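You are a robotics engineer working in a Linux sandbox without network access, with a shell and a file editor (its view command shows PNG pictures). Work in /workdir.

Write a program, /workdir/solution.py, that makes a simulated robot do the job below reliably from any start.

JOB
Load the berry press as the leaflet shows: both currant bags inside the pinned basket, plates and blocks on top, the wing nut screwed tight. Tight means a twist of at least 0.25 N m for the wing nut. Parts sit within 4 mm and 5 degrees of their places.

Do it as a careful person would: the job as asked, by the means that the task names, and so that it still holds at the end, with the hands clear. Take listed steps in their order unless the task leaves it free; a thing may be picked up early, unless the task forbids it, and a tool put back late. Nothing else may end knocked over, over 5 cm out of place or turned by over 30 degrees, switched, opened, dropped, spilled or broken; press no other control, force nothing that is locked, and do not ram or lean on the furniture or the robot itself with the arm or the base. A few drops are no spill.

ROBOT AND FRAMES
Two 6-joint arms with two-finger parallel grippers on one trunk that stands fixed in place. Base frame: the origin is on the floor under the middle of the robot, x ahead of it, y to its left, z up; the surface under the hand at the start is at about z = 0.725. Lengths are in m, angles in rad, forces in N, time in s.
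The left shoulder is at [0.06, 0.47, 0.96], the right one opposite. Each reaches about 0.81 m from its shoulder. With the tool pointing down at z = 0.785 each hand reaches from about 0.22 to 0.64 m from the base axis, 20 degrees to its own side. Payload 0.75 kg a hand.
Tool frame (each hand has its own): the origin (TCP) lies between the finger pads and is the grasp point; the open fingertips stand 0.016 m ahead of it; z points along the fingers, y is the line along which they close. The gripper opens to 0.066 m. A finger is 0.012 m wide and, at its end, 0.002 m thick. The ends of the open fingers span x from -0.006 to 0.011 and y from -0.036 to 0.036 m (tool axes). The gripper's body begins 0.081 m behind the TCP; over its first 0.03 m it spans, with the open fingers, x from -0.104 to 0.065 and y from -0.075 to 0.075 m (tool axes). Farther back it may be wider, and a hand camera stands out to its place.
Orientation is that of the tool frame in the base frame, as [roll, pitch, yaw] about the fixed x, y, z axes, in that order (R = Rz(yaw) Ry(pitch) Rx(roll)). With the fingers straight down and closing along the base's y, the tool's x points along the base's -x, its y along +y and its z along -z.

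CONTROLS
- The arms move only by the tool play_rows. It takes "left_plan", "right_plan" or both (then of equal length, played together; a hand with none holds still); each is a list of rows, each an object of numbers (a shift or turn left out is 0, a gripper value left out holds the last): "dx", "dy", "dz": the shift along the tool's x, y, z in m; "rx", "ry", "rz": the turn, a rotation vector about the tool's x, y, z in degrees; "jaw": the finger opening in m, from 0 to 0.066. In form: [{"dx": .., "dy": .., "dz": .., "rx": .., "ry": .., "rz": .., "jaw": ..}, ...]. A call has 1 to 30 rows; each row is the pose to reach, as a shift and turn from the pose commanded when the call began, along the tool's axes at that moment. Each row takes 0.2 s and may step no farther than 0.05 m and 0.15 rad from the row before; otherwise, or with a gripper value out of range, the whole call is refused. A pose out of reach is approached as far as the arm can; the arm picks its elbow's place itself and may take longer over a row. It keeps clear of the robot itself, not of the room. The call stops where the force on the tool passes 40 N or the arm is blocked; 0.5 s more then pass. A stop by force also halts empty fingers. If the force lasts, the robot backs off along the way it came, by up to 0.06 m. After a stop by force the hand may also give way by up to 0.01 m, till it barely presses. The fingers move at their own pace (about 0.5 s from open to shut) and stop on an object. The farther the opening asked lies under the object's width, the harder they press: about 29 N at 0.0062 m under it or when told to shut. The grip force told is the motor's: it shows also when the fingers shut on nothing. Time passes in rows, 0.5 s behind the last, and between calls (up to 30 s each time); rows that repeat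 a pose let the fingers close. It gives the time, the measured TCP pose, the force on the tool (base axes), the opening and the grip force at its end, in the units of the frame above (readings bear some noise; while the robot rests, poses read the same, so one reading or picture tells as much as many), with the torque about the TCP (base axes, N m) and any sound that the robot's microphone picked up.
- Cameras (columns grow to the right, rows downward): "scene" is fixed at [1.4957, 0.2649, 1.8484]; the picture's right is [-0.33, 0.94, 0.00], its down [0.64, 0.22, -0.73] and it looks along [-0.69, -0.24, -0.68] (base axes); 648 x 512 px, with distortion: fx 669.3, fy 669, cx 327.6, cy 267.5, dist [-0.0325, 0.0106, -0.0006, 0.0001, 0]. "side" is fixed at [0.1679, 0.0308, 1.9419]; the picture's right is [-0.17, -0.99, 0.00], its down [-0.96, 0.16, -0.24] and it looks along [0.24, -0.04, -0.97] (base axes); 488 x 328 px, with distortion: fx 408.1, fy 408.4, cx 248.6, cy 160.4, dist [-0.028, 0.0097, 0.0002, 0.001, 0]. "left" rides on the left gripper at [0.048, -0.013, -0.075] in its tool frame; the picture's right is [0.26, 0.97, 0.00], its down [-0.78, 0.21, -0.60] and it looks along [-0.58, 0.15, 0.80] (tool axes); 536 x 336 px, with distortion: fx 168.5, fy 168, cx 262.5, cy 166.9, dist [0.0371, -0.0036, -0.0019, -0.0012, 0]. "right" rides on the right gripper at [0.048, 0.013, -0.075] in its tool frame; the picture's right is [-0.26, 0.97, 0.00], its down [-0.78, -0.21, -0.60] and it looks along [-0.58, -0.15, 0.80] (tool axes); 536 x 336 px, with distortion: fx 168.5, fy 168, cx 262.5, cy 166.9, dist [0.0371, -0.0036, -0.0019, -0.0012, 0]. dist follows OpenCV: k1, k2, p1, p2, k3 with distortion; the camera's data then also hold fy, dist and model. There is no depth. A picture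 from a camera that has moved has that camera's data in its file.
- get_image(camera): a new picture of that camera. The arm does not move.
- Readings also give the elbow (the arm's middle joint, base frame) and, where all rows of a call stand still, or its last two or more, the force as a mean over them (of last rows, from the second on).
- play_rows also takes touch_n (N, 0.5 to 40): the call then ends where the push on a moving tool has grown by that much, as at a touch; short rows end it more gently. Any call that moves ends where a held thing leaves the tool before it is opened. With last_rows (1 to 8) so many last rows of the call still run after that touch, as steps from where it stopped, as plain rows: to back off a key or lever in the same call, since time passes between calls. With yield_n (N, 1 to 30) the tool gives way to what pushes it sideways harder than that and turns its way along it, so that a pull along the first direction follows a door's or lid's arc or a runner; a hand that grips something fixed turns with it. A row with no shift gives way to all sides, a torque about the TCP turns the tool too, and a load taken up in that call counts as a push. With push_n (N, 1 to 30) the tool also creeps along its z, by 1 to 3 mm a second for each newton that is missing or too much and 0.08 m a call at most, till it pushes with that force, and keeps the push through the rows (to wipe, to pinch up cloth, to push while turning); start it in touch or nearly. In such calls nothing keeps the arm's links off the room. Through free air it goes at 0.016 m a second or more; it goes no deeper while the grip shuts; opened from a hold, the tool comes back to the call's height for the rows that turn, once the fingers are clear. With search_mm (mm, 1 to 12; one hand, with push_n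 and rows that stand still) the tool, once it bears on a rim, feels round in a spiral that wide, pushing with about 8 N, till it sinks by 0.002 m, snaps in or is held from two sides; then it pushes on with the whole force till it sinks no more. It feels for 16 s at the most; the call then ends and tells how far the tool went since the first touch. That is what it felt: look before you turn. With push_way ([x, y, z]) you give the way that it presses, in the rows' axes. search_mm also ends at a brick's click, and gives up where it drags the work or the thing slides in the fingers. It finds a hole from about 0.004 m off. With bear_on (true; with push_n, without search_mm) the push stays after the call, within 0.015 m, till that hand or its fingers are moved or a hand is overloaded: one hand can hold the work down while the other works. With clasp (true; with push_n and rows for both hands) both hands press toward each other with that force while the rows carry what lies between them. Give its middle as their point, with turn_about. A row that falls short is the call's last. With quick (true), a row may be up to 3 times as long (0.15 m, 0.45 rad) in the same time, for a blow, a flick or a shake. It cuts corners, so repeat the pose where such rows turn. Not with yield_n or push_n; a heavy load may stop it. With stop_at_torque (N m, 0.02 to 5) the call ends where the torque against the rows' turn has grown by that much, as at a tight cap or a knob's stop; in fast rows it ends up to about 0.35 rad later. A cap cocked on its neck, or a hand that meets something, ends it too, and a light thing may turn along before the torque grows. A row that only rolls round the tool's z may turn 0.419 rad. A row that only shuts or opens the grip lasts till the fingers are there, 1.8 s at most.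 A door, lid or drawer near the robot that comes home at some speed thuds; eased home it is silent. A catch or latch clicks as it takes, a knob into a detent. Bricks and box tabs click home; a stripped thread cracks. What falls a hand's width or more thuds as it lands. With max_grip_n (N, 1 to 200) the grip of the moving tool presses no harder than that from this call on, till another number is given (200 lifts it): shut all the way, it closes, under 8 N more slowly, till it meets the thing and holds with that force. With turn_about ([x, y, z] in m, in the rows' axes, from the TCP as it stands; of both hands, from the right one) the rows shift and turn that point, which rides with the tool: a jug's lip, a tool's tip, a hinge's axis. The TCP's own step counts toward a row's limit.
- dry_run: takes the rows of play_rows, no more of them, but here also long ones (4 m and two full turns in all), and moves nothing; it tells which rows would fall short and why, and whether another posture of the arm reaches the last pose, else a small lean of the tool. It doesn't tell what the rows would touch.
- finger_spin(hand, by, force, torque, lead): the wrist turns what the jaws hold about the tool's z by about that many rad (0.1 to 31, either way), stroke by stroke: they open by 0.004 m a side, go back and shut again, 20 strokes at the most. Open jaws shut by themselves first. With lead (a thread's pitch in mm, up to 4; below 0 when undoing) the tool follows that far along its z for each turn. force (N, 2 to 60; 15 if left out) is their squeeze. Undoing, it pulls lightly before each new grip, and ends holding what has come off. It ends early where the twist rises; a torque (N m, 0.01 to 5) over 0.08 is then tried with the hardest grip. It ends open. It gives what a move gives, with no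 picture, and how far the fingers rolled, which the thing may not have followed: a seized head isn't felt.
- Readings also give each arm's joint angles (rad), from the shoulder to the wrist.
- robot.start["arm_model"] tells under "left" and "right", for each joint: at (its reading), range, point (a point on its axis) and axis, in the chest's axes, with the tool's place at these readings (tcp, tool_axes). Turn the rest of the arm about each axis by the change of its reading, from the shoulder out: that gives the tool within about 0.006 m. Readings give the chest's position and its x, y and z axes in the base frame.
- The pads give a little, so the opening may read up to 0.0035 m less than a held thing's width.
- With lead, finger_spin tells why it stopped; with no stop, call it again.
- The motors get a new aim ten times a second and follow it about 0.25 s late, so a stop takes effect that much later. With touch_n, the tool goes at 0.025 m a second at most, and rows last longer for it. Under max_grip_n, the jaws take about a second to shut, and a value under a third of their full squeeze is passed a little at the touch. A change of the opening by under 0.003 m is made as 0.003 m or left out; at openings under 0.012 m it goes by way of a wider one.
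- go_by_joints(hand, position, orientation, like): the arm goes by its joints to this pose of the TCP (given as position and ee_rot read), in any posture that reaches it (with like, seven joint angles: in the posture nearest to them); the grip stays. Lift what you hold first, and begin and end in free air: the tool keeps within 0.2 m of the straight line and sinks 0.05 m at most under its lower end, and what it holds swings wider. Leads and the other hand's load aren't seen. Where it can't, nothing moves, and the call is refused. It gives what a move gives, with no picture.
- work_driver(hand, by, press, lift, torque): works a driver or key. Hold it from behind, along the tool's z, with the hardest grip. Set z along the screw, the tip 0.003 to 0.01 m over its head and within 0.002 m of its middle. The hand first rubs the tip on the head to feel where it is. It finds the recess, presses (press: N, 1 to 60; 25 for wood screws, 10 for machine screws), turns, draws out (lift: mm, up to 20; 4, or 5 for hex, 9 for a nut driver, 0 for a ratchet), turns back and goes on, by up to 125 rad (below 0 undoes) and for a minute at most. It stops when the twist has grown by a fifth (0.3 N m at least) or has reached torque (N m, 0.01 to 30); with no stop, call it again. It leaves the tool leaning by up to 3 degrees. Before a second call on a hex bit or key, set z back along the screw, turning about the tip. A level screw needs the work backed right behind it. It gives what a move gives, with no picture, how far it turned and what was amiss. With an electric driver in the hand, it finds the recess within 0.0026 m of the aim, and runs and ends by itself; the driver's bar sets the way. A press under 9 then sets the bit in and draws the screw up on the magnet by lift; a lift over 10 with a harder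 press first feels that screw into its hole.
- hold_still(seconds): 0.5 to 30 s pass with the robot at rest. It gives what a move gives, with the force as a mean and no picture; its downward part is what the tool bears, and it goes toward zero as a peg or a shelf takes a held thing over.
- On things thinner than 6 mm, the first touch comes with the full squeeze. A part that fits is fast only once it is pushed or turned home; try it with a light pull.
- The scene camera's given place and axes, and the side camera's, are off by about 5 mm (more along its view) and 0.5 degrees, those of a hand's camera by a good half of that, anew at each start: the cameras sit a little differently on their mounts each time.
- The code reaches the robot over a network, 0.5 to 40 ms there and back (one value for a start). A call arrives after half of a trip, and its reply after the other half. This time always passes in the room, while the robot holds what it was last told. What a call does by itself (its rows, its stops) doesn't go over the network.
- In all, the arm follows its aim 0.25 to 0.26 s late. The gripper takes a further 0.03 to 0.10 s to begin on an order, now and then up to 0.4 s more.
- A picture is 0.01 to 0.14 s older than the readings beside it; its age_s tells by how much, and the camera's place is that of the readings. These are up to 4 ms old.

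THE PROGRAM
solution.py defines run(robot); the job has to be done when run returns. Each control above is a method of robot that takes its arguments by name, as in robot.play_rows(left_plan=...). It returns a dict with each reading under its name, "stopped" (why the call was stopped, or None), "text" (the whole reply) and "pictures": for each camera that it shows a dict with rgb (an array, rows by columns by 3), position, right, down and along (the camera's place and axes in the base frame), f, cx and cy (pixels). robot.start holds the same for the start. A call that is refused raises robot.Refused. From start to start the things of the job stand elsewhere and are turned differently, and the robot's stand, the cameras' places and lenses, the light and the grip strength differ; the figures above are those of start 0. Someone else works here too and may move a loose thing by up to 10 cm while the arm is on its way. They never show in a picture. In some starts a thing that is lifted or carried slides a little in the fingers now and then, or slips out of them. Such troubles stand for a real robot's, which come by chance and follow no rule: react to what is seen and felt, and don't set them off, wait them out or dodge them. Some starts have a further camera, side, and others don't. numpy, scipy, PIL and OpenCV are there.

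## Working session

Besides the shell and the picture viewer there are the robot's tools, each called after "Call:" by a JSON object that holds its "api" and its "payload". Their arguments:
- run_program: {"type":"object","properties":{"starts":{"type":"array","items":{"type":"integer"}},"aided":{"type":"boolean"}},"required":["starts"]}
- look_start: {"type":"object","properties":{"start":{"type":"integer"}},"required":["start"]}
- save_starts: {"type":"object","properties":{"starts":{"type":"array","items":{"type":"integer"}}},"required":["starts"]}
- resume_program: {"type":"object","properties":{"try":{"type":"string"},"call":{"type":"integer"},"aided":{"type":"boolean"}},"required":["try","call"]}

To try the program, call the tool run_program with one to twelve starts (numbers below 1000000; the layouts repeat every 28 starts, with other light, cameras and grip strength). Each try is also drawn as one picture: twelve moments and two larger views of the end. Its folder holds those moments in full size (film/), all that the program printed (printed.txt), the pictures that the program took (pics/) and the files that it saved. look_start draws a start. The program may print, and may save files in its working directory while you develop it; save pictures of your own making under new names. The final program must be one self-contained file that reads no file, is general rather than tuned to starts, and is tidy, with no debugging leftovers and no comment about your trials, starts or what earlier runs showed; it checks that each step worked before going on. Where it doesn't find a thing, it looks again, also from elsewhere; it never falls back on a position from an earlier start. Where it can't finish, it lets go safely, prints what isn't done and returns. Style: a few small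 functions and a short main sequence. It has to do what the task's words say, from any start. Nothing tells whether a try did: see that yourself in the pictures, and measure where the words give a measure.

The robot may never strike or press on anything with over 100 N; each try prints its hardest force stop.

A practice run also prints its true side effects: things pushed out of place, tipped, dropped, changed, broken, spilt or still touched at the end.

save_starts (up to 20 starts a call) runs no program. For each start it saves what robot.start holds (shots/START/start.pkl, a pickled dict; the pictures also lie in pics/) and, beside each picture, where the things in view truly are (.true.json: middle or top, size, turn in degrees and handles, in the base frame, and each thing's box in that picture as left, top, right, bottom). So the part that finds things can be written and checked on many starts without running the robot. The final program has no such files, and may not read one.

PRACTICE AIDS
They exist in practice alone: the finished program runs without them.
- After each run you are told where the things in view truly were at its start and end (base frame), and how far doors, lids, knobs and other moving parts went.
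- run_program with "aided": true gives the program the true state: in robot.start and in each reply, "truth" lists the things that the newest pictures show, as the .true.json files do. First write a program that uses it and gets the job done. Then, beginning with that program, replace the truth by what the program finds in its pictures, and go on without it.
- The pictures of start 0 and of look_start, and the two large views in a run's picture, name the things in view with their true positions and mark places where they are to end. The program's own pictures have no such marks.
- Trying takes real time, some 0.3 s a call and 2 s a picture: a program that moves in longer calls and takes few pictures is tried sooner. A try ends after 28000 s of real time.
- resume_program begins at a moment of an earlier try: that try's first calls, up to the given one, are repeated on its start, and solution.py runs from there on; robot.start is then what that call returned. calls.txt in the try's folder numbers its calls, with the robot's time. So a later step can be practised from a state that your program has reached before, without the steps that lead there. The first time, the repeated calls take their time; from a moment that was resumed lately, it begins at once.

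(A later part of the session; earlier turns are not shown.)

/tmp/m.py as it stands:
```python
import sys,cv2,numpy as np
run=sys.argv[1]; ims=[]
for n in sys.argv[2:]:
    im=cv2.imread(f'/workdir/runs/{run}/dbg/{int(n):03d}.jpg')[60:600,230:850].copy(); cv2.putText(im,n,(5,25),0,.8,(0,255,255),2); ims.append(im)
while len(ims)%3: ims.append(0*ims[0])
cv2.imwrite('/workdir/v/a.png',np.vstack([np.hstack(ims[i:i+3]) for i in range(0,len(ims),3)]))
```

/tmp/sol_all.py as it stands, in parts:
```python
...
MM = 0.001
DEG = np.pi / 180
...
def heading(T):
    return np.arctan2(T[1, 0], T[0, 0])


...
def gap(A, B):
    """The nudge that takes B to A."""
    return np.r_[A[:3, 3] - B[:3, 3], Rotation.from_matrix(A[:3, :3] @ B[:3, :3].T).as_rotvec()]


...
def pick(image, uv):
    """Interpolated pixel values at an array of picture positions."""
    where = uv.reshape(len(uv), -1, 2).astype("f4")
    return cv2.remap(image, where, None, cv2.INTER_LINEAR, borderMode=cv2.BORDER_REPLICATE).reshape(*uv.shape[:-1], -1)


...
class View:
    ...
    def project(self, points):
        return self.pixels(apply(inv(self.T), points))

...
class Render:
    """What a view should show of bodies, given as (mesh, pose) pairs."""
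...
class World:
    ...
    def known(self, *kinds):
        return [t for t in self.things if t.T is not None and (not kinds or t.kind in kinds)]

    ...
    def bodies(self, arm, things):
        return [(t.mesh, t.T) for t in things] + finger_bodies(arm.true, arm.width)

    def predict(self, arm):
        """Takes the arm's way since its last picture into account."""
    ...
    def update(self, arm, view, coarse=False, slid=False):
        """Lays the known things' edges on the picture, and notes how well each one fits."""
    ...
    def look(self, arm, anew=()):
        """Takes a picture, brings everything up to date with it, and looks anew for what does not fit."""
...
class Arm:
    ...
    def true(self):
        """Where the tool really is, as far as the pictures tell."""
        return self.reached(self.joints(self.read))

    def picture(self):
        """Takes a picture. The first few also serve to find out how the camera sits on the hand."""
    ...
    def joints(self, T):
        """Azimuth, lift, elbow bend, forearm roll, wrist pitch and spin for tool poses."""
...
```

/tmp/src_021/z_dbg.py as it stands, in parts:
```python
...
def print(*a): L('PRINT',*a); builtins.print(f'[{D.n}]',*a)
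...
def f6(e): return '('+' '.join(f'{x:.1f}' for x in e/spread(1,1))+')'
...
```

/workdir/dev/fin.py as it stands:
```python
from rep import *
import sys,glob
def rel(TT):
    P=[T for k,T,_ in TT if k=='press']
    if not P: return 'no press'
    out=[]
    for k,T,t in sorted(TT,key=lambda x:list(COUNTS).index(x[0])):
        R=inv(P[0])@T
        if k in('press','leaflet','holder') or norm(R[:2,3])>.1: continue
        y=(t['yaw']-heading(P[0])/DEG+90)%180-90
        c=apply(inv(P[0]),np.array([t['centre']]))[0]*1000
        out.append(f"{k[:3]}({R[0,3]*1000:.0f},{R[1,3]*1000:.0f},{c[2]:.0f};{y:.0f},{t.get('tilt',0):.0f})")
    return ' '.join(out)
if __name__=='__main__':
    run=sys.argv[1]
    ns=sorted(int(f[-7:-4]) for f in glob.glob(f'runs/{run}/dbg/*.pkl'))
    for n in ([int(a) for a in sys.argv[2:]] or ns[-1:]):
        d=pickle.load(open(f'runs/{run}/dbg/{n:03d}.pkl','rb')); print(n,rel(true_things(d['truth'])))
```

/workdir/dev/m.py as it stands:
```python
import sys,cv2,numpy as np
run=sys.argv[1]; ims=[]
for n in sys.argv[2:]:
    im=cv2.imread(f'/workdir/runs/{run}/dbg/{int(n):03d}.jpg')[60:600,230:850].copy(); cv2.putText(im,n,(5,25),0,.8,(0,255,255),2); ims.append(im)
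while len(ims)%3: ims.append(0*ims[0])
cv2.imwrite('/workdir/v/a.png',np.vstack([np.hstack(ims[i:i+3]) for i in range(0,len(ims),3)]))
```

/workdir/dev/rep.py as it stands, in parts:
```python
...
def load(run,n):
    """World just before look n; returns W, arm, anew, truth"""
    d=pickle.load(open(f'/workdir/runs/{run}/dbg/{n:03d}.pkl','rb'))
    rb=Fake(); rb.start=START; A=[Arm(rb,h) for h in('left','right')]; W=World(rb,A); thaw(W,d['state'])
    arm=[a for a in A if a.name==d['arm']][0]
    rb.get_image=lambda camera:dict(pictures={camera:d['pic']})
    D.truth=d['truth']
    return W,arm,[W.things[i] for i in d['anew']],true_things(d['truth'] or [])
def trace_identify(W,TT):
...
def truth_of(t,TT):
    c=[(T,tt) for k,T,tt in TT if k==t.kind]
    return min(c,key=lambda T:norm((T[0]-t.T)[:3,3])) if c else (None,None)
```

```bash
cd /workdir; ./lg 022_start126 56 118 | cut -c1-150 | grep -vE "^>> (rev|inst|let|low|rec)" | sed -E 's/ hand \([^)]*\)//' | head -70; python dev/m.py 022_start126 64 68 72 80 84 88
```

```text
 56 l [348 -5 56] w4.6 
 57 l [349 -5 55] w4.6 
>> fetch_press c128 
 58 l [448 69 288] w65.6
>> drag c131 (array([395.78, 0. ]), array([440.87, 31.18]))
>> take c131 press right cost 0.0 seat None contact [ 28.89 -93.65 43. ] toolz [0.0, 0.0, -1.0] spare 0.016 rough False
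 59 r [359 -28 104] w19.8 
 60 r [364 -27 73] w19.8 
 61 r [358 -38 56] w4.4 
 62 r [343 -53 56] w4.4 
 63 r [326 -67 56] w4.6 
>> fetch_press c148 
 64 r [371 -22 283] w65.8
 65 r [ 555 -211 204] w65.8
>> take c152 bag right cost 2.2 seat (1, 0) contact [24. 28.38 55. ] toolz [-0.49, 0.1, -0.87] spare 0.016 rough False
 66 r [ 585 -238 116] w58.7
 67 r [ 582 -237 79] w58.7
 68 r [ 584 -236 86] w40.7 *bag:.49
 69 r [414 -49 189] w40.7 *bag:.40 goal (7.8 -6.9 90.1 -0.0 0.5 -0.7)
 70 r [408 -46 126] w40.7 *bag:.33 goal (2.6 -3.8 27.5 0.0 0.1 -0.1)
 71 r [406 -44 110] w40.7 *bag:.31 goal (0.2 -2.2 11.6 -0.1 0.1 0.1)
 72 r [409 -41 109] w40.7 *bag:.36 goal (1.1 -0.1 9.3 -1.0 1.2 0.1)
 73 r [409 -39 108] w40.7 *bag:.18 goal (3.8 3.7 9.9 1.0 -0.6 -0.2)
 74 r [410 -39 108] w40.5 *bag:.30 goal (1.7 2.1 8.4 -0.6 1.9 -0.2)
PRINT Trying again: the bag does not go down into its place
 75 r [554 -27 93] w40.5 *bag:.41 goal (-1.4 -1.2 26.9 -0.4 0.2 0.2)
 76 r [557 -27 68] w40.5 *bag:.41 goal (2.4 -0.2 2.8 0.4 -0.5 0.1)
 77 l [551 66 194] w65.6
>> take c186 bag right cost 2.3 seat (1, 0) contact [24. 28.38 55. ] toolz [-0.49, 0.1, -0.87] spare 0.016 rough False
 78 r [554 -35 115] w59.4
 79 r [553 -35 79] w59.4
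 80 r [551 -33 87] w41.1 *bag:.56
 81 r [412 -53 189] w41.1 *bag:.60 goal (9.3 -8.8 89.0 0.0 0.1 0.0)
 82 r [405 -46 127] w41.1 *bag:.63 goal (2.0 -2.2 27.6 -0.0 0.3 -0.2)
 83 r [404 -44 112] w41.1 *bag:.61 goal (1.4 -0.2 11.9 -0.1 -0.1 -0.1)
 84 r [406 -42 108] w41.1 *bag:.57 goal (3.9 3.1 8.8 0.7 -0.9 0.0)
 85 r [406 -41 108] w40.9 *bag:.57 goal (2.0 2.8 8.2 -0.3 1.7 -0.4)
 86 r [405 -40 107] w40.9 *bag:.47 goal (3.3 6.0 8.5 1.4 -0.5 -0.2)
PRINT Trying again: the bag does not go down into its place
 87 r [554 -33 94] w40.9 *bag:.57 goal (-1.8 -5.8 26.4 -4.5 1.3 0.6)
 88 r [553 -32 76] w40.7 *bag:.58 goal (-1.1 0.2 10.2 -0.1 -0.4 0.4)
 89 r [554 -32 65] w40.7 *bag:.61 goal (-0.4 0.1 -0.3 0.0 0.0 0.1)
 90 l [546 66 195] w65.6
>> take c226 bag left cost 2.9 seat (1, 0) contact [-24. 28.38 55. ] toolz [0.69, 0.15, -0.71] spare 0.016 rough False
 91 l [594 48 112] w58.5
 92 l [598 52 116] w58.5
PRINT Trying again: the fingers did not get round the bag
PRINT Trying again: the left arm was stopped: it fell short
 93 l [509 44 200] w65.6
>> take c240 bag right cost 3.3 seat (1, 0) contact [24. 28.38 55. ] toolz [-0.49, 0.1, -0.87] spare 0.016 rough False
 94 r [553 -34 115] w58.7
 95 r [553 -33 83] w58.7
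 96 r [550 -34 80] w40.3 *bag:.44
 97 r [410 -52 186] w40.0 *bag:.53 goal (8.7 -7.8 91.7 0.0 0.5 -0.1)
 98 r [404 -45 121] w40.0 *bag:.52 goal (2.6 -0.4 26.8 0.1 0.3 -0.2)
 99 r [401 -43 106] w40.0 *bag:.50 goal (0.5 0.9 12.4 0.0 -0.2 0.1)
100 r [403 -41 102] w40.0 *bag:.41 goal (2.9 4.5 9.3 1.2 -0.8 -0.3)
101 r [406 -40 103] w40.0 *bag:.50 goal (2.2 2.1 8.1 -1.6 2.8 -1.1)
102 r [405 -42 102] w40.0 *bag:.53 goal (1.8 1.4 7.5 -1.2 2.3 -0.8)
PRINT Trying again: the bag does not go down into its place
103 r [553 -35 85] w40.0 *bag:.53 goal (-1.5 -3.7 25.3 -0.7 0.0 0.5)
104 r [554 -34 68] w40.0 *bag:.53 goal (0.3 -1.9 7.8 -0.5 0.1 -0.2)
105 r [555 -32 60] w39.8 *bag:.54 goal (1.2 0.7 0.6 0.2 -0.1 -0.2)
106 l [511 47 195] w65.6
>> take c280 bag right cost 3.3 seat (1, 0) contact [24. 28.38 55. ] toolz [-0.49, 0.1, -0.87] spare 0.016 rough False
107 r [558 -25 119] w59.0
108 r [556 -25 85] w59.0
109 r [556 -25 88] w41.6 *bag:.51
110 r [418 -48 188] w41.6 *bag:.46 goal (10.5 -8.6 89.7 -0.1 0.5 -0.1)
111 r [410 -41 126] w41.6 *bag:.35 goal (2.5 -1.8 27.4 -0.3 0.2 -0.2)
```

View /workdir/v/a.png

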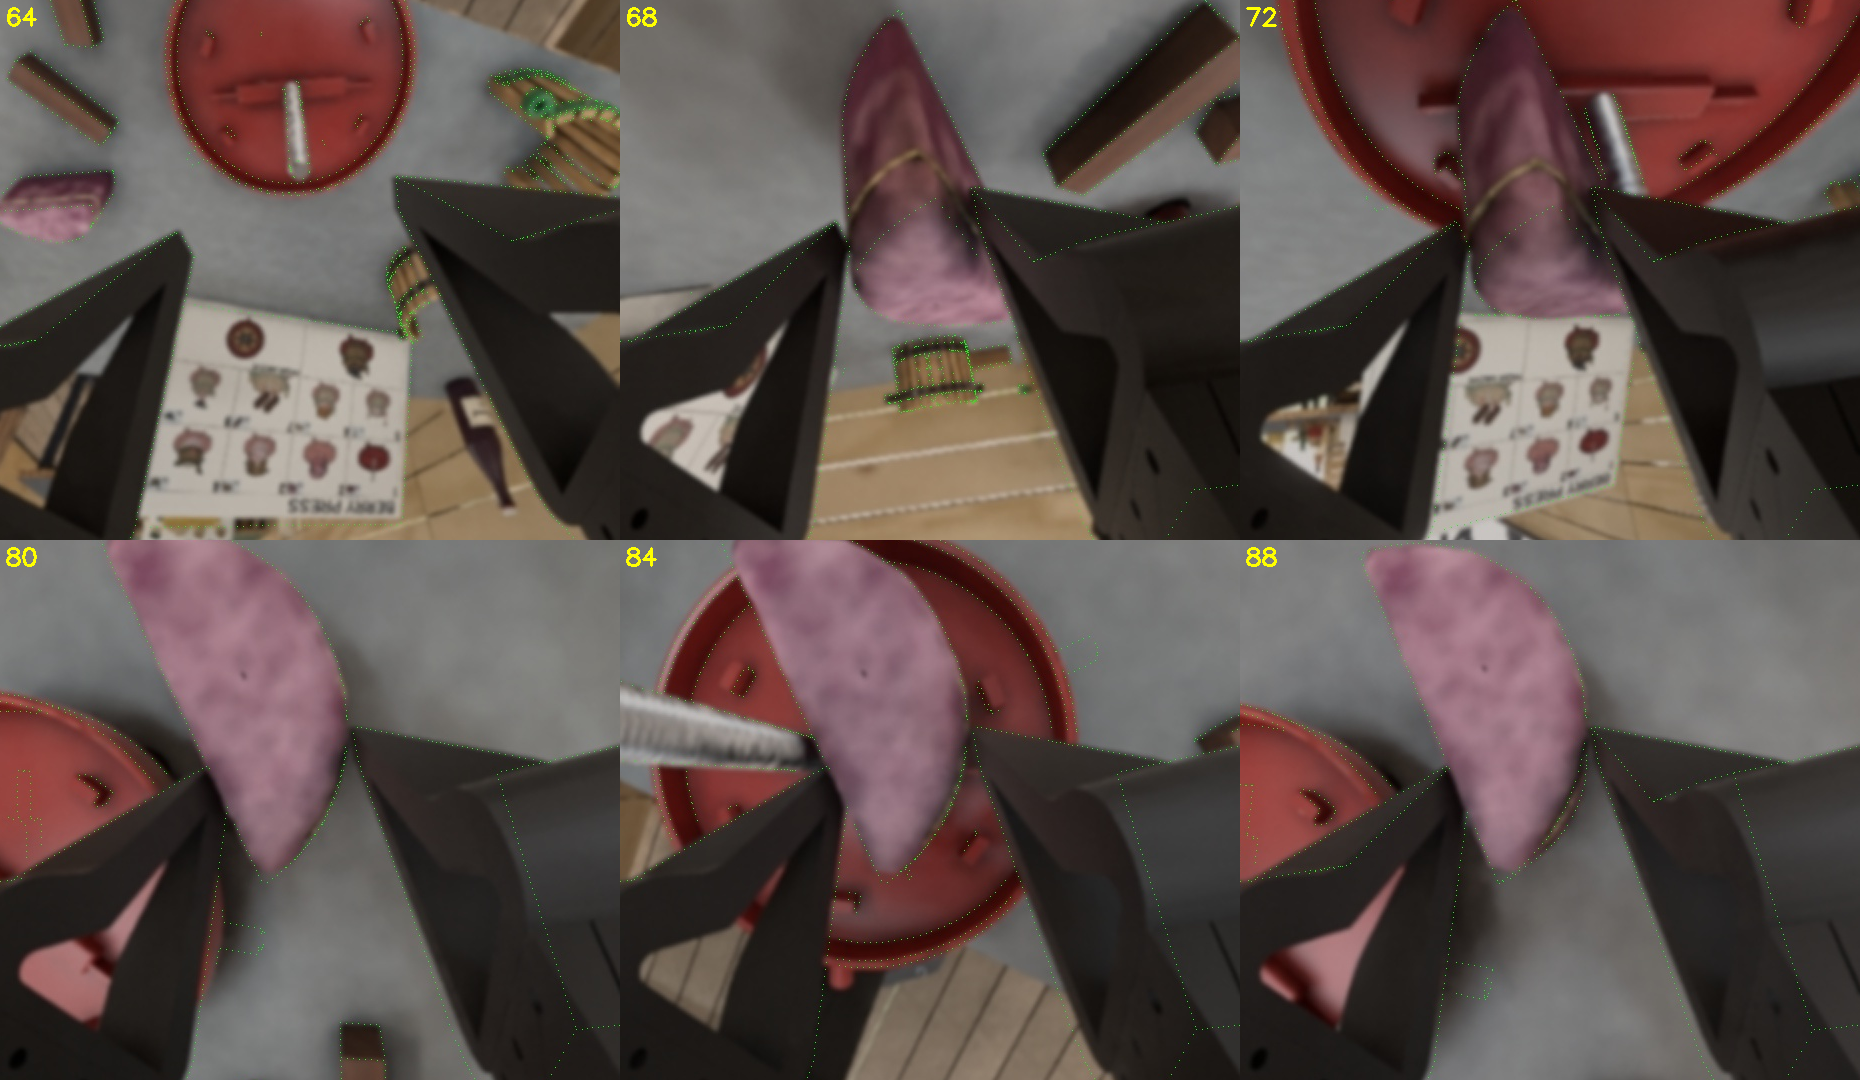

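```bash
cd /workdir; cat > dev/t_x.py <<'E'
from rep import *
import glob,re
def spout(view,free,T):
    a=np.arange(0,360,2)*DEG
    ring=np.stack([np.c_[r*np.sin(a),-r*np.cos(a),0*a+36] for r in (108,111,114)])*MM+T[:3,3]
    uv=view.project(ring)
    red=(pick(view.tint,uv)[...,1]*pick(free.astype('f4'),uv)[...,0]).mean(0)
    peak=red-np.maximum(np.roll(red,4),np.roll(red,-4)).clip(0)
    return a,peak
out=[]
for run in sorted(glob.glob('runs/02[12]_*'))[int(sys.argv[1])::2]:
    run=run[5:]; lines=open(f'runs/{run}/log.txt').read().split('\n'); s=[]
    ns=[int(lines[i+1].split()[0]) for i,l in enumerate(lines) if l.startswith('>> fetch_press')]
    for n in [1,2,7,8,9,14]+ns:
        W,arm,anew,TT=load(run,n); p=W.things[0]
        if p.T is None: continue
        v=arm.picture(); W.predict(arm); W.update(arm,v,True); P=[T for k,T,_ in TT if k=='press']
        if not P or not p.clear: continue
        r=Render(v,W.bodies(arm,W.known())); a,pk=spout(v,r.free,p.T)
        e=np.abs((a-heading(P[0])+np.pi)%(2*np.pi)-np.pi)/DEG
        s.append(f"{'*' if n in ns else ''}{n}:{pk[e<8].max():.2f}/{pk[e>8].max():.2f}({e[pk.argmax()]:.0f}{'!' if abs((heading(p.T)-heading(P[0])+np.pi)%(2*np.pi)-np.pi)>.2 else ''})")
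    print(run[-3:],*s,flush=True)
E
./py dev/t_x.py 0 > /tmp/o0 & ./py dev/t_x.py 1 > /tmp/o1; wait; cat /tmp/o0 /tmp/o1 | sed 's/0\././g'
```

```text
112 8:.57/.03(2) 9:.47/.05(2) *15:.06/.01(4) *23:.22/.05(2!) *31:.03/.05(144!) *45:.00/.03(123)
114 8:.55/.05(2!) 9:.63/.04(0!) *15:.00/.02(130!) *24:.00/.04(162) *38:.00/.10(53)
116 8:.57/.06(2) 9:.60/.02(0) *19:.00/.04(166) *28:.00/.03(168!) *45:.00/.03(139!)
118 9:.08/.04(1!) *16:.40/.04(1!) *25:.53/.03(0)
120 8:.62/.03(2) 9:.58/.02(0) *15:.18/.01(2) *24:.00/.03(168!) *36:.00/.05(90)
122 2:.45/.11(1) 8:.52/.05(1) 9:.00/.10(73) *15:.65/.02(1) *27:.66/.03(1)
124 8:.00/.02(139) 9:.61/.03(1) *15:.32/.02(3) *25:.00/.04(139!)
126 2:.55/.05(0) 8:.61/.07(2) *21:.00/.03(166) *30:.00/.04(166!) *58:.00/.03(85) *64:.00/.05(159)
128 2:.55/.05(2) 8:.54/.06(2) *30:.00/.04(136) *39:.00/.04(138) *53:.00/.03(179)
130 8:.66/.02(1!) 9:.63/.04(1!) *15:.00/.04(167!) *24:.00/.02(145) *36:.00/.03(40)
113 9:.67/.04(0) *16:.00/.02(174) *25:.00/.06(79)
115 8:.00/.01(164) 9:.53/.03(0) *17:.00/.03(172) *25:.00/.02(158!)
117 8:.00/.02(142) 9:.56/.04(0) *15:.00/.04(162) *24:.00/.04(156) *32:.00/.04(164!) *40:.00/.03(156) *51:.00/.03(165)
119 8:.61/.02(0) 9:.53/.06(0) *15:.62/.02(0) *22:.62/.03(1!)
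121 8:.54/.02(1) 9:.57/.07(1) *21:.00/.03(151) *30:.00/.19(99!) *40:.00/.04(130!)
123 2:.36/.16(2) 8:.62/.02(0) 9:.00/.05(100) *16:.69/.02(0) *25:.68/.03(0) *37:.78/.02(1)
125 8:.00/.02(129) 9:.57/.02(1) *15:.00/.05(143) *23:.00/.03(160)
127 8:.00/.02(122) *15:.60/.02(0) *26:.63/.06(1)
129 *18:.00/.04(178) *27:.00/.03(154) *34:.00/.04(96)
131 8:.49/.03(0) *23:.00/.05(174) *31:.00/.04(178) *40:.00/.02(174) *68:.00/.03(94)
```

```bash
cd /workdir; ./lg 022_start128 84 96 full| cut -c1-150; grep -n survey runs/022_start128/log.txt | cut -c1-500; grep -nE "pin" runs/022_start128/log.txt | sed -E 's/ c[0-9]+ [0-9]+s//; s/  +/ /g' | cut -c1-130 | awk 'NR<12 || NR%3==0' | head -30
```

```text
 84 r [424 10 154] w52.0 pre:.36 bag:.38 bag:.59
>> review c196 
 85 r [371 -15 249] w66.0 pre:.44 bag:.40 bag:.53
 86 r [378 8 255] w66.0 pre:.46 bag:.45 bag:.50 blo:.78
 seat bag 1 ok est(-0.1 2.1 34.6 0.4 -1.1 178.9) true(-0.6 0.2 34.5 0.0 0.0 179.0) tilt 0
 seat bag 0 ok est(-0.1 0.3 33.8 -0.4 0.0 -0.0) true(-0.9 0.8 34.5 0.0 0.0 1.0) tilt 0
>> install c201 
 87 l [584 361 259] w66.0 bla:.59 hol:.77 nut:.64
>> take c204 black left cost 1.2 seat (0, 0) contact [-3.87 52.61 86. ] toolz [0.36, 0.21, -0.91] spare 0.016 rough False
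 88 l [626 336 149] w23.8 pin:.66
PRINT Trying again: the black is not where it was
>> recover c207 
>> let_go c207 
>> install c209 
 89 l [581 304 248] w65.8 bla:.57 nut:.62
 90 l [603 332 198] w65.8 bla:.61 nut:.58
 91 l [246 90 249] w65.8 bag:.58 blo:.75
 92 l [364 110 250] w65.8 bag:.53 blo:.75 pin:.53
 93 l [449 132 246] w65.8 bag:.54 pin:.54
 94 l [532 156 240] w65.8 bla:.53 gre:.58
 95 l [615 190 220] w65.8 bla:.61
 96 l [230 302 255] w65.8 hol:.71 blo:.76 pin:.57
30:survey press(1.5 0.0 0.5 0.0 0.1 -0.6) black(0.9 0.4 -0.0 -0.0 -0.0 0.4) green(3.3 2.0 0.0 -0.0 0.0 0.3) bag(1.3 -0.9 -0.0 -0.0 0.0 0.5) bag(1.4 -1.1 0.0 0.0 0.0 0.3) holder(3.3 0.3 -0.0 0.0 -0.0 179.8) plate(0.7 -0.6 -0.0 0.0 0.0 -0.5) plate(1.2 -0.7 -0.0 0.0 0.0 0.0) block(2.4 -0.2 -0.0 0.0 -0.0 179.7) block(1.4 -0.6 0.0 -0.0 0.0 179.7) nut(3.5 -0.6 -0.5 0.0 -0.0 179.4) pin(4.4 0.1 -0.2 0.0 -0.0 -2.9) pin(39.3 -94.0 -0.2 -0.0 0.0 -151.9)
2: 2 l [280 62 300] w66.0 pre:0.48 pin:0.42
3: 3 l [281 379 303] w66.0 hol:0.68 blo:0.77 nut:0.60 pin:0.55
4: 4 l [429 360 301] w66.0 gre:0.51 hol:0.75 pin:0.58
17: 17 l [378 105 251] w66.0 blo:0.75 pin:0.46
21: 21 l [257 307 253] w66.0 hol:0.75 pin:0.55
22: 22 l [404 396 248] w66.0 gre:0.51 hol:0.71 nut:0.63 pin:0.63
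29: 29 l [497 494 251] w66.0 gre:0.56 hol:0.68 nut:0.66 pin:0.42
30:survey press(1.5 0.0 0.5 0.0 0.1 -0.6) black(0.9 0.4 -0.0 -0.0 -0.0 0.4) green(3.3 2.0 0.0 -0.0 0.0 0.3) bag(1.3 -0.9 -0.0 -0.0
33: 31 l [413 58 162] w66.0 blo:0.74 pin:0.56
63: 53 l [360 25 281] w66.0 pre:0.59 gre:0.61 blo:0.75 pin:0.56
117: 88 l [626 336 149] w23.8 pin:0.66
125: 92 l [364 110 250] w65.8 bag:0.53 blo:0.75 pin:0.53
141:108 r [ 463 -119 250] w66.0 bag:0.57 pla:0.67 pin:0.35
160:127 l [408 362 253] w65.8 gre:0.47 hol:0.68 blo:0.74 nut:0.58 pin:0.58
184:PRINT Not done: not found: pin
```

```bash
cd /workdir; cat > dev/t_x.py <<'E'
from rep import *
for n in (29,30,87,88,89,90,91,100,128):
    W,arm,anew,TT=load('022_start128',n)
    print(n,[(t.middle*1e3).round().tolist() for t in W.known('pin','black')],[(h.kind,round(h.weight,2),(h.spot*1e3).round().tolist()) for h in W.hints if h.kind=='pin'][-4:])
for n in (89,90):
    W,arm,anew,TT=load('022_start128',n); trace_identify(W,TT); W.look(arm,anew); print(n,[(t.kind,t.fit,t.clear) for t in W.known('pin')],[t['centre'] for k,T,t in TT if k=='pin'])
E
./py dev/t_x.py; ./lg 022_start128 96 112 | cut -c1-30 | tr '\n' ' '; python dev/m.py 022_start128 29 88 89 90 100 101
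```

```text
29 [[632.0, 283.0, 775.0], [415.0, 163.0, 733.0]] [('pin', np.float64(0.68), [455.0, -280.0, 733.0]), ('pin', np.float64(0.81), [393.0, 398.0, 771.0])]
30 [[632.0, 283.0, 775.0], [415.0, 163.0, 733.0], [693.0, 306.0, 733.0]] []
87 [[634.0, 283.0, 775.0], [416.0, 164.0, 733.0], [693.0, 306.0, 733.0]] []
88 [[633.0, 283.0, 775.0], [416.0, 164.0, 733.0], [693.0, 306.0, 733.0]] []
89 [[416.0, 164.0, 733.0], [694.0, 308.0, 733.0]] []
90 [[664.0, 235.0, 775.0], [416.0, 164.0, 733.0]] [('pin', np.float64(0.69), [687.0, 301.0, 733.0]), ('pin', 2, [694.0, 307.0, 733.0])]
91 [[664.0, 235.0, 775.0], [416.0, 164.0, 733.0]] [('pin', np.float64(0.69), [687.0, 301.0, 733.0]), ('pin', 2, [694.0, 307.0, 733.0])]
100 [[663.0, 234.0, 775.0], [416.0, 163.0, 733.0]] [('pin', np.float64(0.69), [687.0, 301.0, 733.0]), ('pin', 2, [694.0, 307.0, 733.0])]
128 [[663.0, 234.0, 775.0], [416.0, 163.0, 733.0]] [('pin', np.float64(0.69), [687.0, 301.0, 733.0]), ('pin', 2, [694.0, 307.0, 733.0])]
   id pin [0.69 0.3 ] 0.28 12 True near pin 7
   id black [0.66 0.23] 0.56 2501 True near black 3
   id black [0.66 0.23] 0.56 2497 True near black 3
   id pin [0.73 0.28] 0.21 5 True near pin 50
   id pin [0.73 0.28] 0.19 6 True near pin 49
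   id pin [0.67 0.16] 0.2 5 True near black 75
   id pin [0.67 0.16] 0.2 2 True near black 73
89 [('pin', None, False)] [[0.412, 0.183, 0.733], [0.687, 0.328, 0.733]]
90 [('pin', None, False)] [[0.412, 0.183, 0.733], [0.687, 0.328, 0.733]]
 96 l [230 302 255] w65.8  97 l [351 298 253] w65.8  98 l [469 321 251] w65.8  99 l [551 339 248] w65.8 100 l [604 340 231] w65.8 101 l [218 489 256] w65.8 102 l [335 511 254] w65.8 103 l [457 509 255] w65.8 104 l [539 502 249] w65.8 105 l [613 525 241] w65.8 106 r [257 -93 253] w66.0 107 r [ 379 -106 251] w66.0 108 r [ 463 -119 250] w66.0 109 r [ 547 -135 241] w66.0 110 r [ 635 -165 223] w66.0  111 r [ 258 -307 251] w66.0 112 r [ 378 -297 251] w66.0 
```

View /workdir/v/a.png

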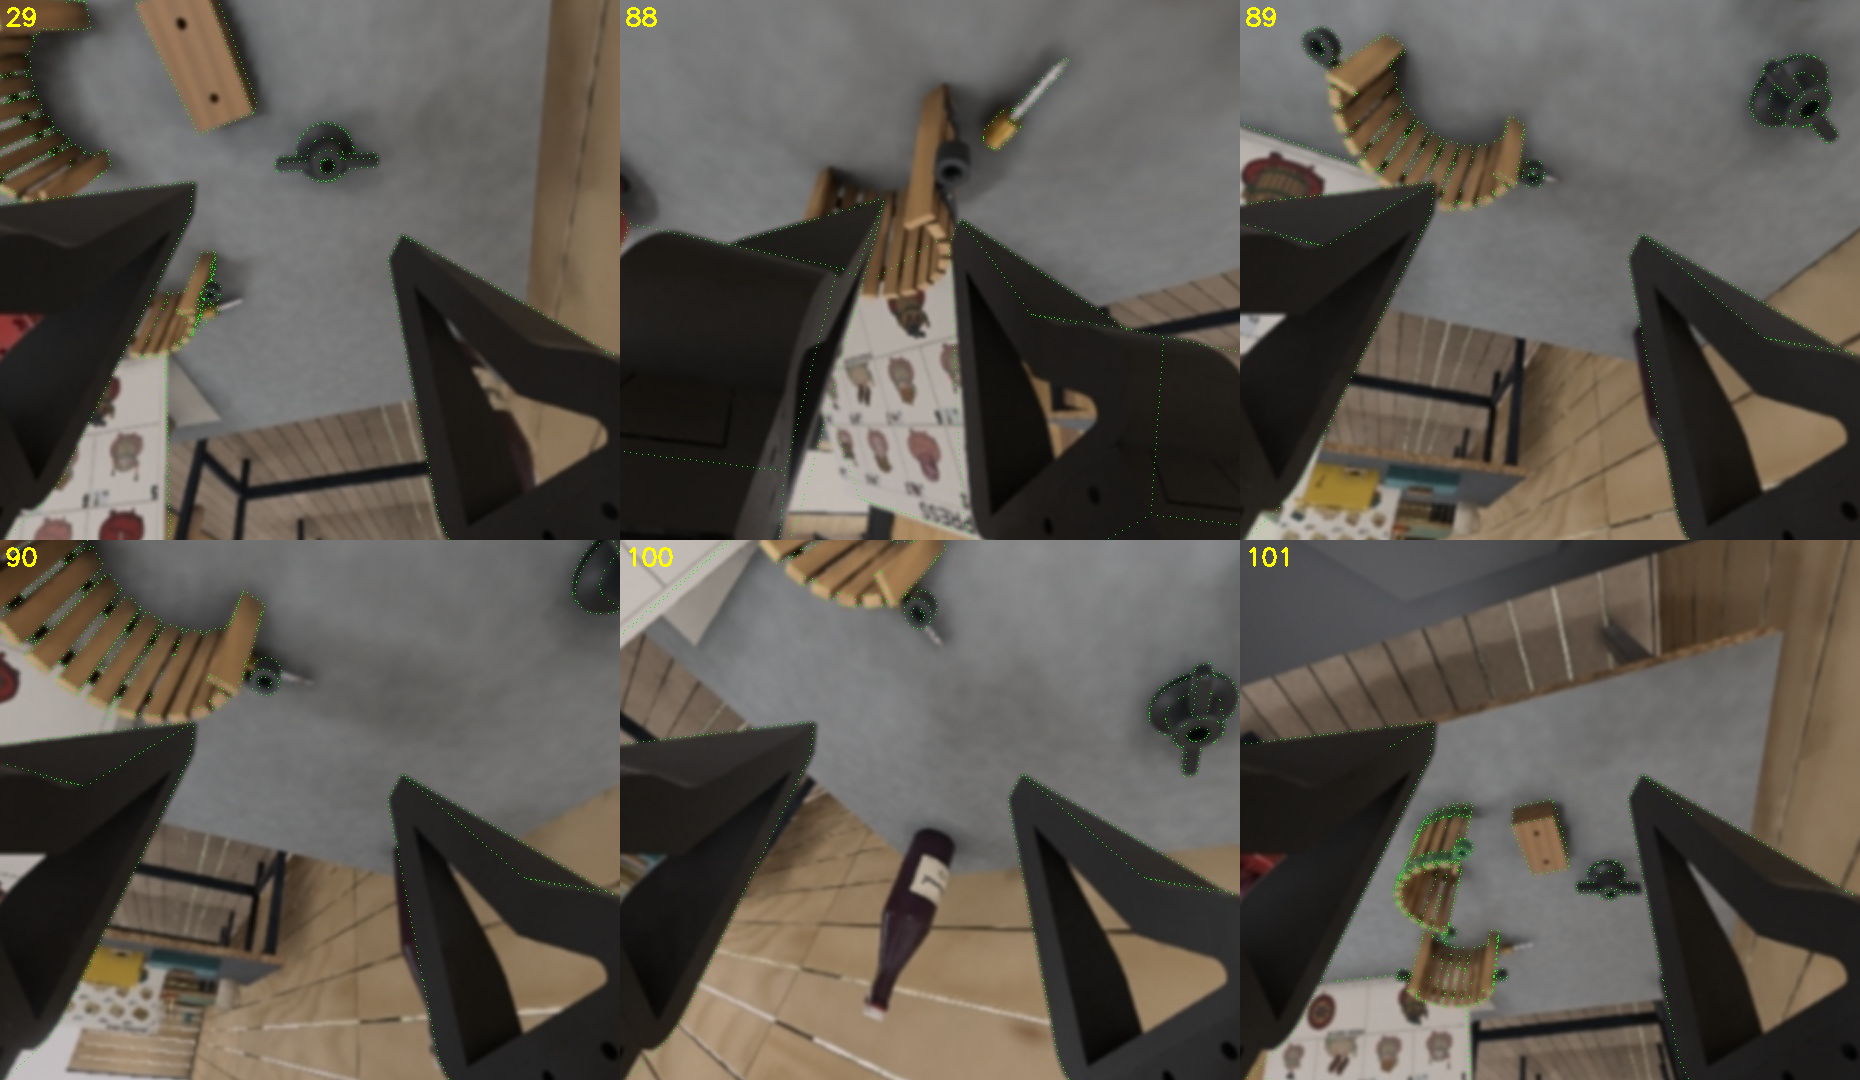

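```bash
cd /workdir; for r in 120 122 123 124 127 130 131; do ./py dev/fin.py 022_start$r; grep -E "BAD" runs/022_start$r/log.txt | tail -2| sed -E 's/ +/ /g'; done; ./lg 022_start131 79 104 | grep -vE "^>> (rev|inst|let|low|rec)" | sed -E 's/ hand \([^)]*\)//' | cut -c1-140; ./lg 022_start127 92 98 | grep -vE "^>> (rev|inst|let|low|rec)" | cut -c1-140
```

```text
220 bla(1,2,85;0,0) gre(1,-2,85;1,0) bag(-0,1,70;1,0) bag(1,-1,70;0,0) pla(0,-2,123;-1,0) pla(0,-0,123;-1,0) blo(21,-2,146;-1,0) blo(-20,-3,146;0,0) nut(-0,-0,178;-24,0) pin(-76,-2,123;-82,0) pin(78,1,123;-13,0)
214 bla(1,1,85;0,0) gre(1,-3,85;0,0) bag(-1,-1,70;1,0) bag(-1,-3,70;-4,0) pla(-0,-0,123;0,0) pla(0,-1,123;0,0) blo(-21,-2,146;0,0) blo(20,0,146;0,0) nut(1,-0,178;24,0) pin(-76,-1,123;-53,0) pin(79,-1,123;81,0)
 seat bag 1 BAD est(-0.9 -2.3 33.2 2.1 -1.7 175.4) true(-0.7 -2.9 34.5 0.0 0.0 176.0) tilt 0
 seat bag 1 BAD est(-1.4 -1.5 33.2 2.1 -1.9 175.2) true(-0.7 -2.9 34.5 0.0 0.0 176.0) tilt 0
221 bla(1,1,85;0,0) gre(1,-2,85;1,0) bag(1,-1,70;0,0) bag(1,0,70;1,0) pla(1,1,123;-1,0) pla(0,-2,123;0,0) blo(22,2,146;0,0) blo(-20,1,146;0,0) nut(1,-0,178;89,0) pin(78,0,123;84,0) pin(-76,-1,123;-14,0)
 seat block 0 BAD est(24.6 1.3 132.3 0.6 0.8 -177.8) true(21.9 1.5 134.5 0.0 0.0 0.0) tilt 0
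218 bla(0,2,85;1,0) gre(-0,-2,85;1,0) bag(-1,1,71;0,0) bag(0,1,71;0,0) pla(-1,1,124;1,0) pla(-2,-1,124;0,0) blo(19,2,147;2,0) blo(-23,-1,147;1,0) nut(0,-0,178;-29,0) pin(76,2,124;-31,0) pin(-77,-1,124;88,0)
 seat pin 1 BAD est(-78.2 6.4 93.0 -0.0 1.5 100.1) true(-77.4 -1.0 92.5 0.0 0.0 88.0) tilt 0
 seat block 1 BAD est(-25.1 1.1 133.4 0.3 2.7 0.8) true(-22.7 -1.1 134.5 -0.0 -0.0 -179.0) tilt 0
218 bla(1,2,85;0,0) gre(-0,-2,85;0,0) bag(2,-1,70;1,0) bag(0,1,70;-3,0) pla(0,-1,123;0,0) pla(2,2,123;-1,0) blo(-19,-2,146;-2,0) blo(23,2,146;-2,0) nut(1,-0,178;74,0) pin(-77,-0,123;80,0) pin(78,1,123;22,0)
 seat bag 0 BAD est(1.7 1.4 31.8 -0.3 -2.1 -2.9) true(0.1 1.2 34.5 0.0 0.0 -3.0) tilt 0
 seat bag 0 BAD est(1.4 1.9 31.8 -0.2 -2.1 -2.9) true(0.1 1.2 34.5 0.0 0.0 -3.0) tilt 0
238 bla(-1,1,85;-1,0) gre(0,-2,85;0,0) bag(-0,-1,71;0,0) bag(-1,-0,71;-1,0) pla(-1,0,124;0,0) pla(-1,2,124;-1,0) blo(-21,-2,147;0,0) blo(21,-2,147;0,0) nut(0,-0,178;-29,0) pin(-78,-0,124;-64,0) pin(77,-1,124;-16,0)
269 bla(0,2,85;0,0) gre(-0,-2,85;-1,0) bag(-1,-0,70;-1,0) bag(-1,-2,70;-2,0) pla(-1,-1,123;-1,0) pla(1,2,123;0,0) blo(20,1,146;0,0) blo(-21,-1,146;-2,0) nut(0,-0,178;-34,0) pin(77,-0,123;-18,0) pin(-77,1,123;-76,0)
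 79 l [400 1 246] w65.5
 seat bag 1 ok est(-0.7 -0.1 32.4 -0.5 -0.1 179.8) true(-1.1 -0.5 34.5 0.0 0.0 180.0) tilt 0
 80 r [ 535 -215 203] w65.9
>> take c194 bag right cost 2.6 seat (0, 0) contact [18. 29.53 55. ] toolz [-0.34, 0.05, -0.94] spare 0.016 rough False
 81 r [ 504 -225 117] w59.0
 82 r [ 510 -230 90] w58.3
PRINT Trying again: the fingers did not get round the bag
 83 r [ 533 -213 203] w65.9
>> take c203 bag right cost 3.1 seat (0, 0) contact [24. 28.38 55. ] toolz [-0.41, 0.09, -0.91] spare 0.016 rough False
 84 r [ 484 -220 115] w59.0
 85 r [ 491 -224 87] w58.3
PRINT Trying again: the fingers did not get round the bag
 86 r [ 483 -198 182] w65.9
 87 r [ 492 -216 189] w65.9 
 88 l [260 94 252] w65.5
 89 l [377 105 251] w65.5
 90 l [464 118 249] w65.5
 91 l [546 136 239] w65.5
 92 l [635 166 222] w65.5 
 93 l [259 306 250] w65.5
 94 l [379 293 252] w65.5
 95 l [497 306 250] w65.5
 96 l [583 317 247] w65.5
 97 l [631 313 229] w65.5
 98 l [260 495 253] w65.5
 99 l [378 506 251] w65.5
100 l [499 493 250] w65.5
101 l [582 481 247] w65.5
102 l [660 500 240] w65.5
PRINT Trying again: the right arm was stopped: it fell short
103 r [ 487 -182 230] w65.9
104 r [ 467 -160 209] w65.9
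>> take c260 bag right cost 4.0 seat None contact [ 0. 31. 55.] toolz [0.09, -0.0, -1.0] spare 0.016 rough False
 92 l [464 267 170] w66.0
>> take c220 pin left cost 2.1 seat (1, 260) contact [ 0. 0. 52.] toolz [-0.0, -0.91, -0.42] spare 0.016 rough False
 93 l [458 263 66] w32.0
 94 l [459 262 35] w32.0
PRINT Trying again: the fingers did not get round the pin
 95 l [584 394 168] w65.6
>> take c229 pin left cost 2.4 seat (1, 260) contact [ 0. 0. 52.] toolz [-0.0, -0.91, -0.42] spare 0.016 rough False
 96 l [567 395 68] w31.6
 97 l [565 393 36] w31.6
 98 l [566 395 47] w14.4 *pin:.35 hand (-0.5 -0.1 1.7 0.1 -0.2 -0.0)
```

```bash
cd /workdir; cat > dev/t_x.py <<'E'
from rep import *
for run,ns,kind in (('022_start131',(80,81,82,83,84,85,86,87,103),'bag'),('022_start127',(94,95),'pin'),('022_start126',(91,92,93),'bag')):
  for n in ns:
    W,arm,anew,TT=load(run,n); W.look(arm,anew)
    ts=[t for t in W.known(kind) if t not in W.placed.values()]
    print(run[-3:],n,arm.name[0],arm.joints(arm.read).round(2),(gap(arm.sent,arm.read)[:3]*1e3).round(),[(f6(gap(t.T,truth_of(t,TT)[0])),round(t.fit or 0,2),truth_of(t,TT)[1]['centre'],truth_of(t,TT)[1].get('tilt')) for t in ts if truth_of(t,TT)[0] is not None and norm((t.middle-arm.true[:3,3])[:2])<.15])
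E
./py dev/t_x.py; python - <<'E'
import subprocess,cv2,numpy as np
ims=[]
for run,n in [('022_start131',80),('022_start131',82),('022_start131',86),('022_start127',94),('022_start127',93),('022_start126',92)]:
    im=cv2.imread(f'/workdir/runs/{run}/dbg/{n:03d}.jpg')[60:600,230:850].copy(); cv2.putText(im,f'{run[-3:]}/{n}',(5,25),0,.8,(0,255,255),2); ims.append(im)
cv2.imwrite('/workdir/v/a.png',np.vstack([np.hstack(ims[i:i+3]) for i in range(0,len(ims),3)]))
E
```

```text
131 80 r [ 0.52  0.65  0.71 -0.04  1.53  0.5 ] [-40.  21.  12.] [('(0.3 -2.8 -0.0 0.0 0.0 -1.1)', np.float64(0.76), [0.485, -0.196, 0.761], 0)]
131 81 r [ 0.55  0.88  1.47 -0.13  0.65  0.26] [-35.  23.  25.] [('(0.0 -3.5 -0.0 -0.0 0.0 -0.6)', np.float64(0.65), [0.485, -0.196, 0.761], 0)]
131 82 r [ 0.54  0.83  1.49 -0.14  0.57  0.25] [-44.  24.  -1.] [('(0.0 -3.6 -0.0 0.0 0.0 -0.8)', np.float64(0.57), [0.485, -0.196, 0.761], 0)]
131 83 r [ 0.52  0.66  0.72 -0.05  1.52  0.51] [-39.  19.  11.] [('(1.0 -3.4 -0.0 -0.0 0.0 -1.0)', np.float64(0.75), [0.477, -0.184, 0.761], 0)]
131 84 r [ 0.59  0.94  1.62 -0.22  0.49 -2.76] [-36.  23.  23.] [('(1.2 -3.4 -0.0 -0.0 0.0 -0.8)', np.float64(0.54), [0.477, -0.184, 0.761], 0)]
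131 85 r [ 0.58  0.88  1.62 -0.29  0.41 -2.7 ] [-45.  25.  -1.] [('(1.1 -3.3 -0.0 -0.0 0.0 -0.8)', np.float64(0.49), [0.477, -0.184, 0.761], 0)]
131 86 r [ 0.74  1.03  1.54 -0.65  0.71 -0.55] [ 2. 13. 29.] []
131 87 r [ 0.62  1.14  1.79 -0.86  0.22 -1.19] [-3. 28. 46.] []
131 103 r [ 0.63  0.77  0.84 -0.06  1.52  0.64] [ 3. -0.  7.] [('(-0.4 -2.7 -0.0 -0.0 0.0 -0.1)', np.float64(0.71), [0.461, -0.16, 0.761], 0)]
127 94 l [-0.52  0.44  0.98  0.09  1.49  0.13] [ 4. -4.  5.] [('(2.5 0.3 -0.2 -0.0 0.0 -0.1)', np.float64(0.42), [0.434, 0.28, 0.733], 90)]
127 95 l [-0.15  0.68  0.9   0.02  1.38 -0.18] [ 6.  1. 28.] [('(2.5 -2.9 -0.2 -0.0 -0.0 -0.6)', np.float64(0.58), [0.588, 0.387, 0.733], 90)]
126 91 l [-0.5   0.14  0.22 -0.72  1.17  1.21] [-26. -21.  16.] [('(3.8 3.6 0.0 -0.0 -0.0 0.3)', np.float64(0.49), [0.56, -0.006, 0.761], 0)]
126 92 l [-0.49  0.14  0.21 -0.72  1.18  1.21] [-28. -31.  10.] [('(4.0 3.5 -0.0 -0.0 0.0 0.3)', np.float64(0.48), [0.56, -0.006, 0.761], 0)]
126 93 l [-0.79  0.68  0.84  0.07  0.97 -0.74] [ 2. -2. 31.] [('(3.5 3.7 -0.0 0.0 -0.0 1.8)', np.float64(0.51), [0.56, -0.006, 0.761], 0)]
```

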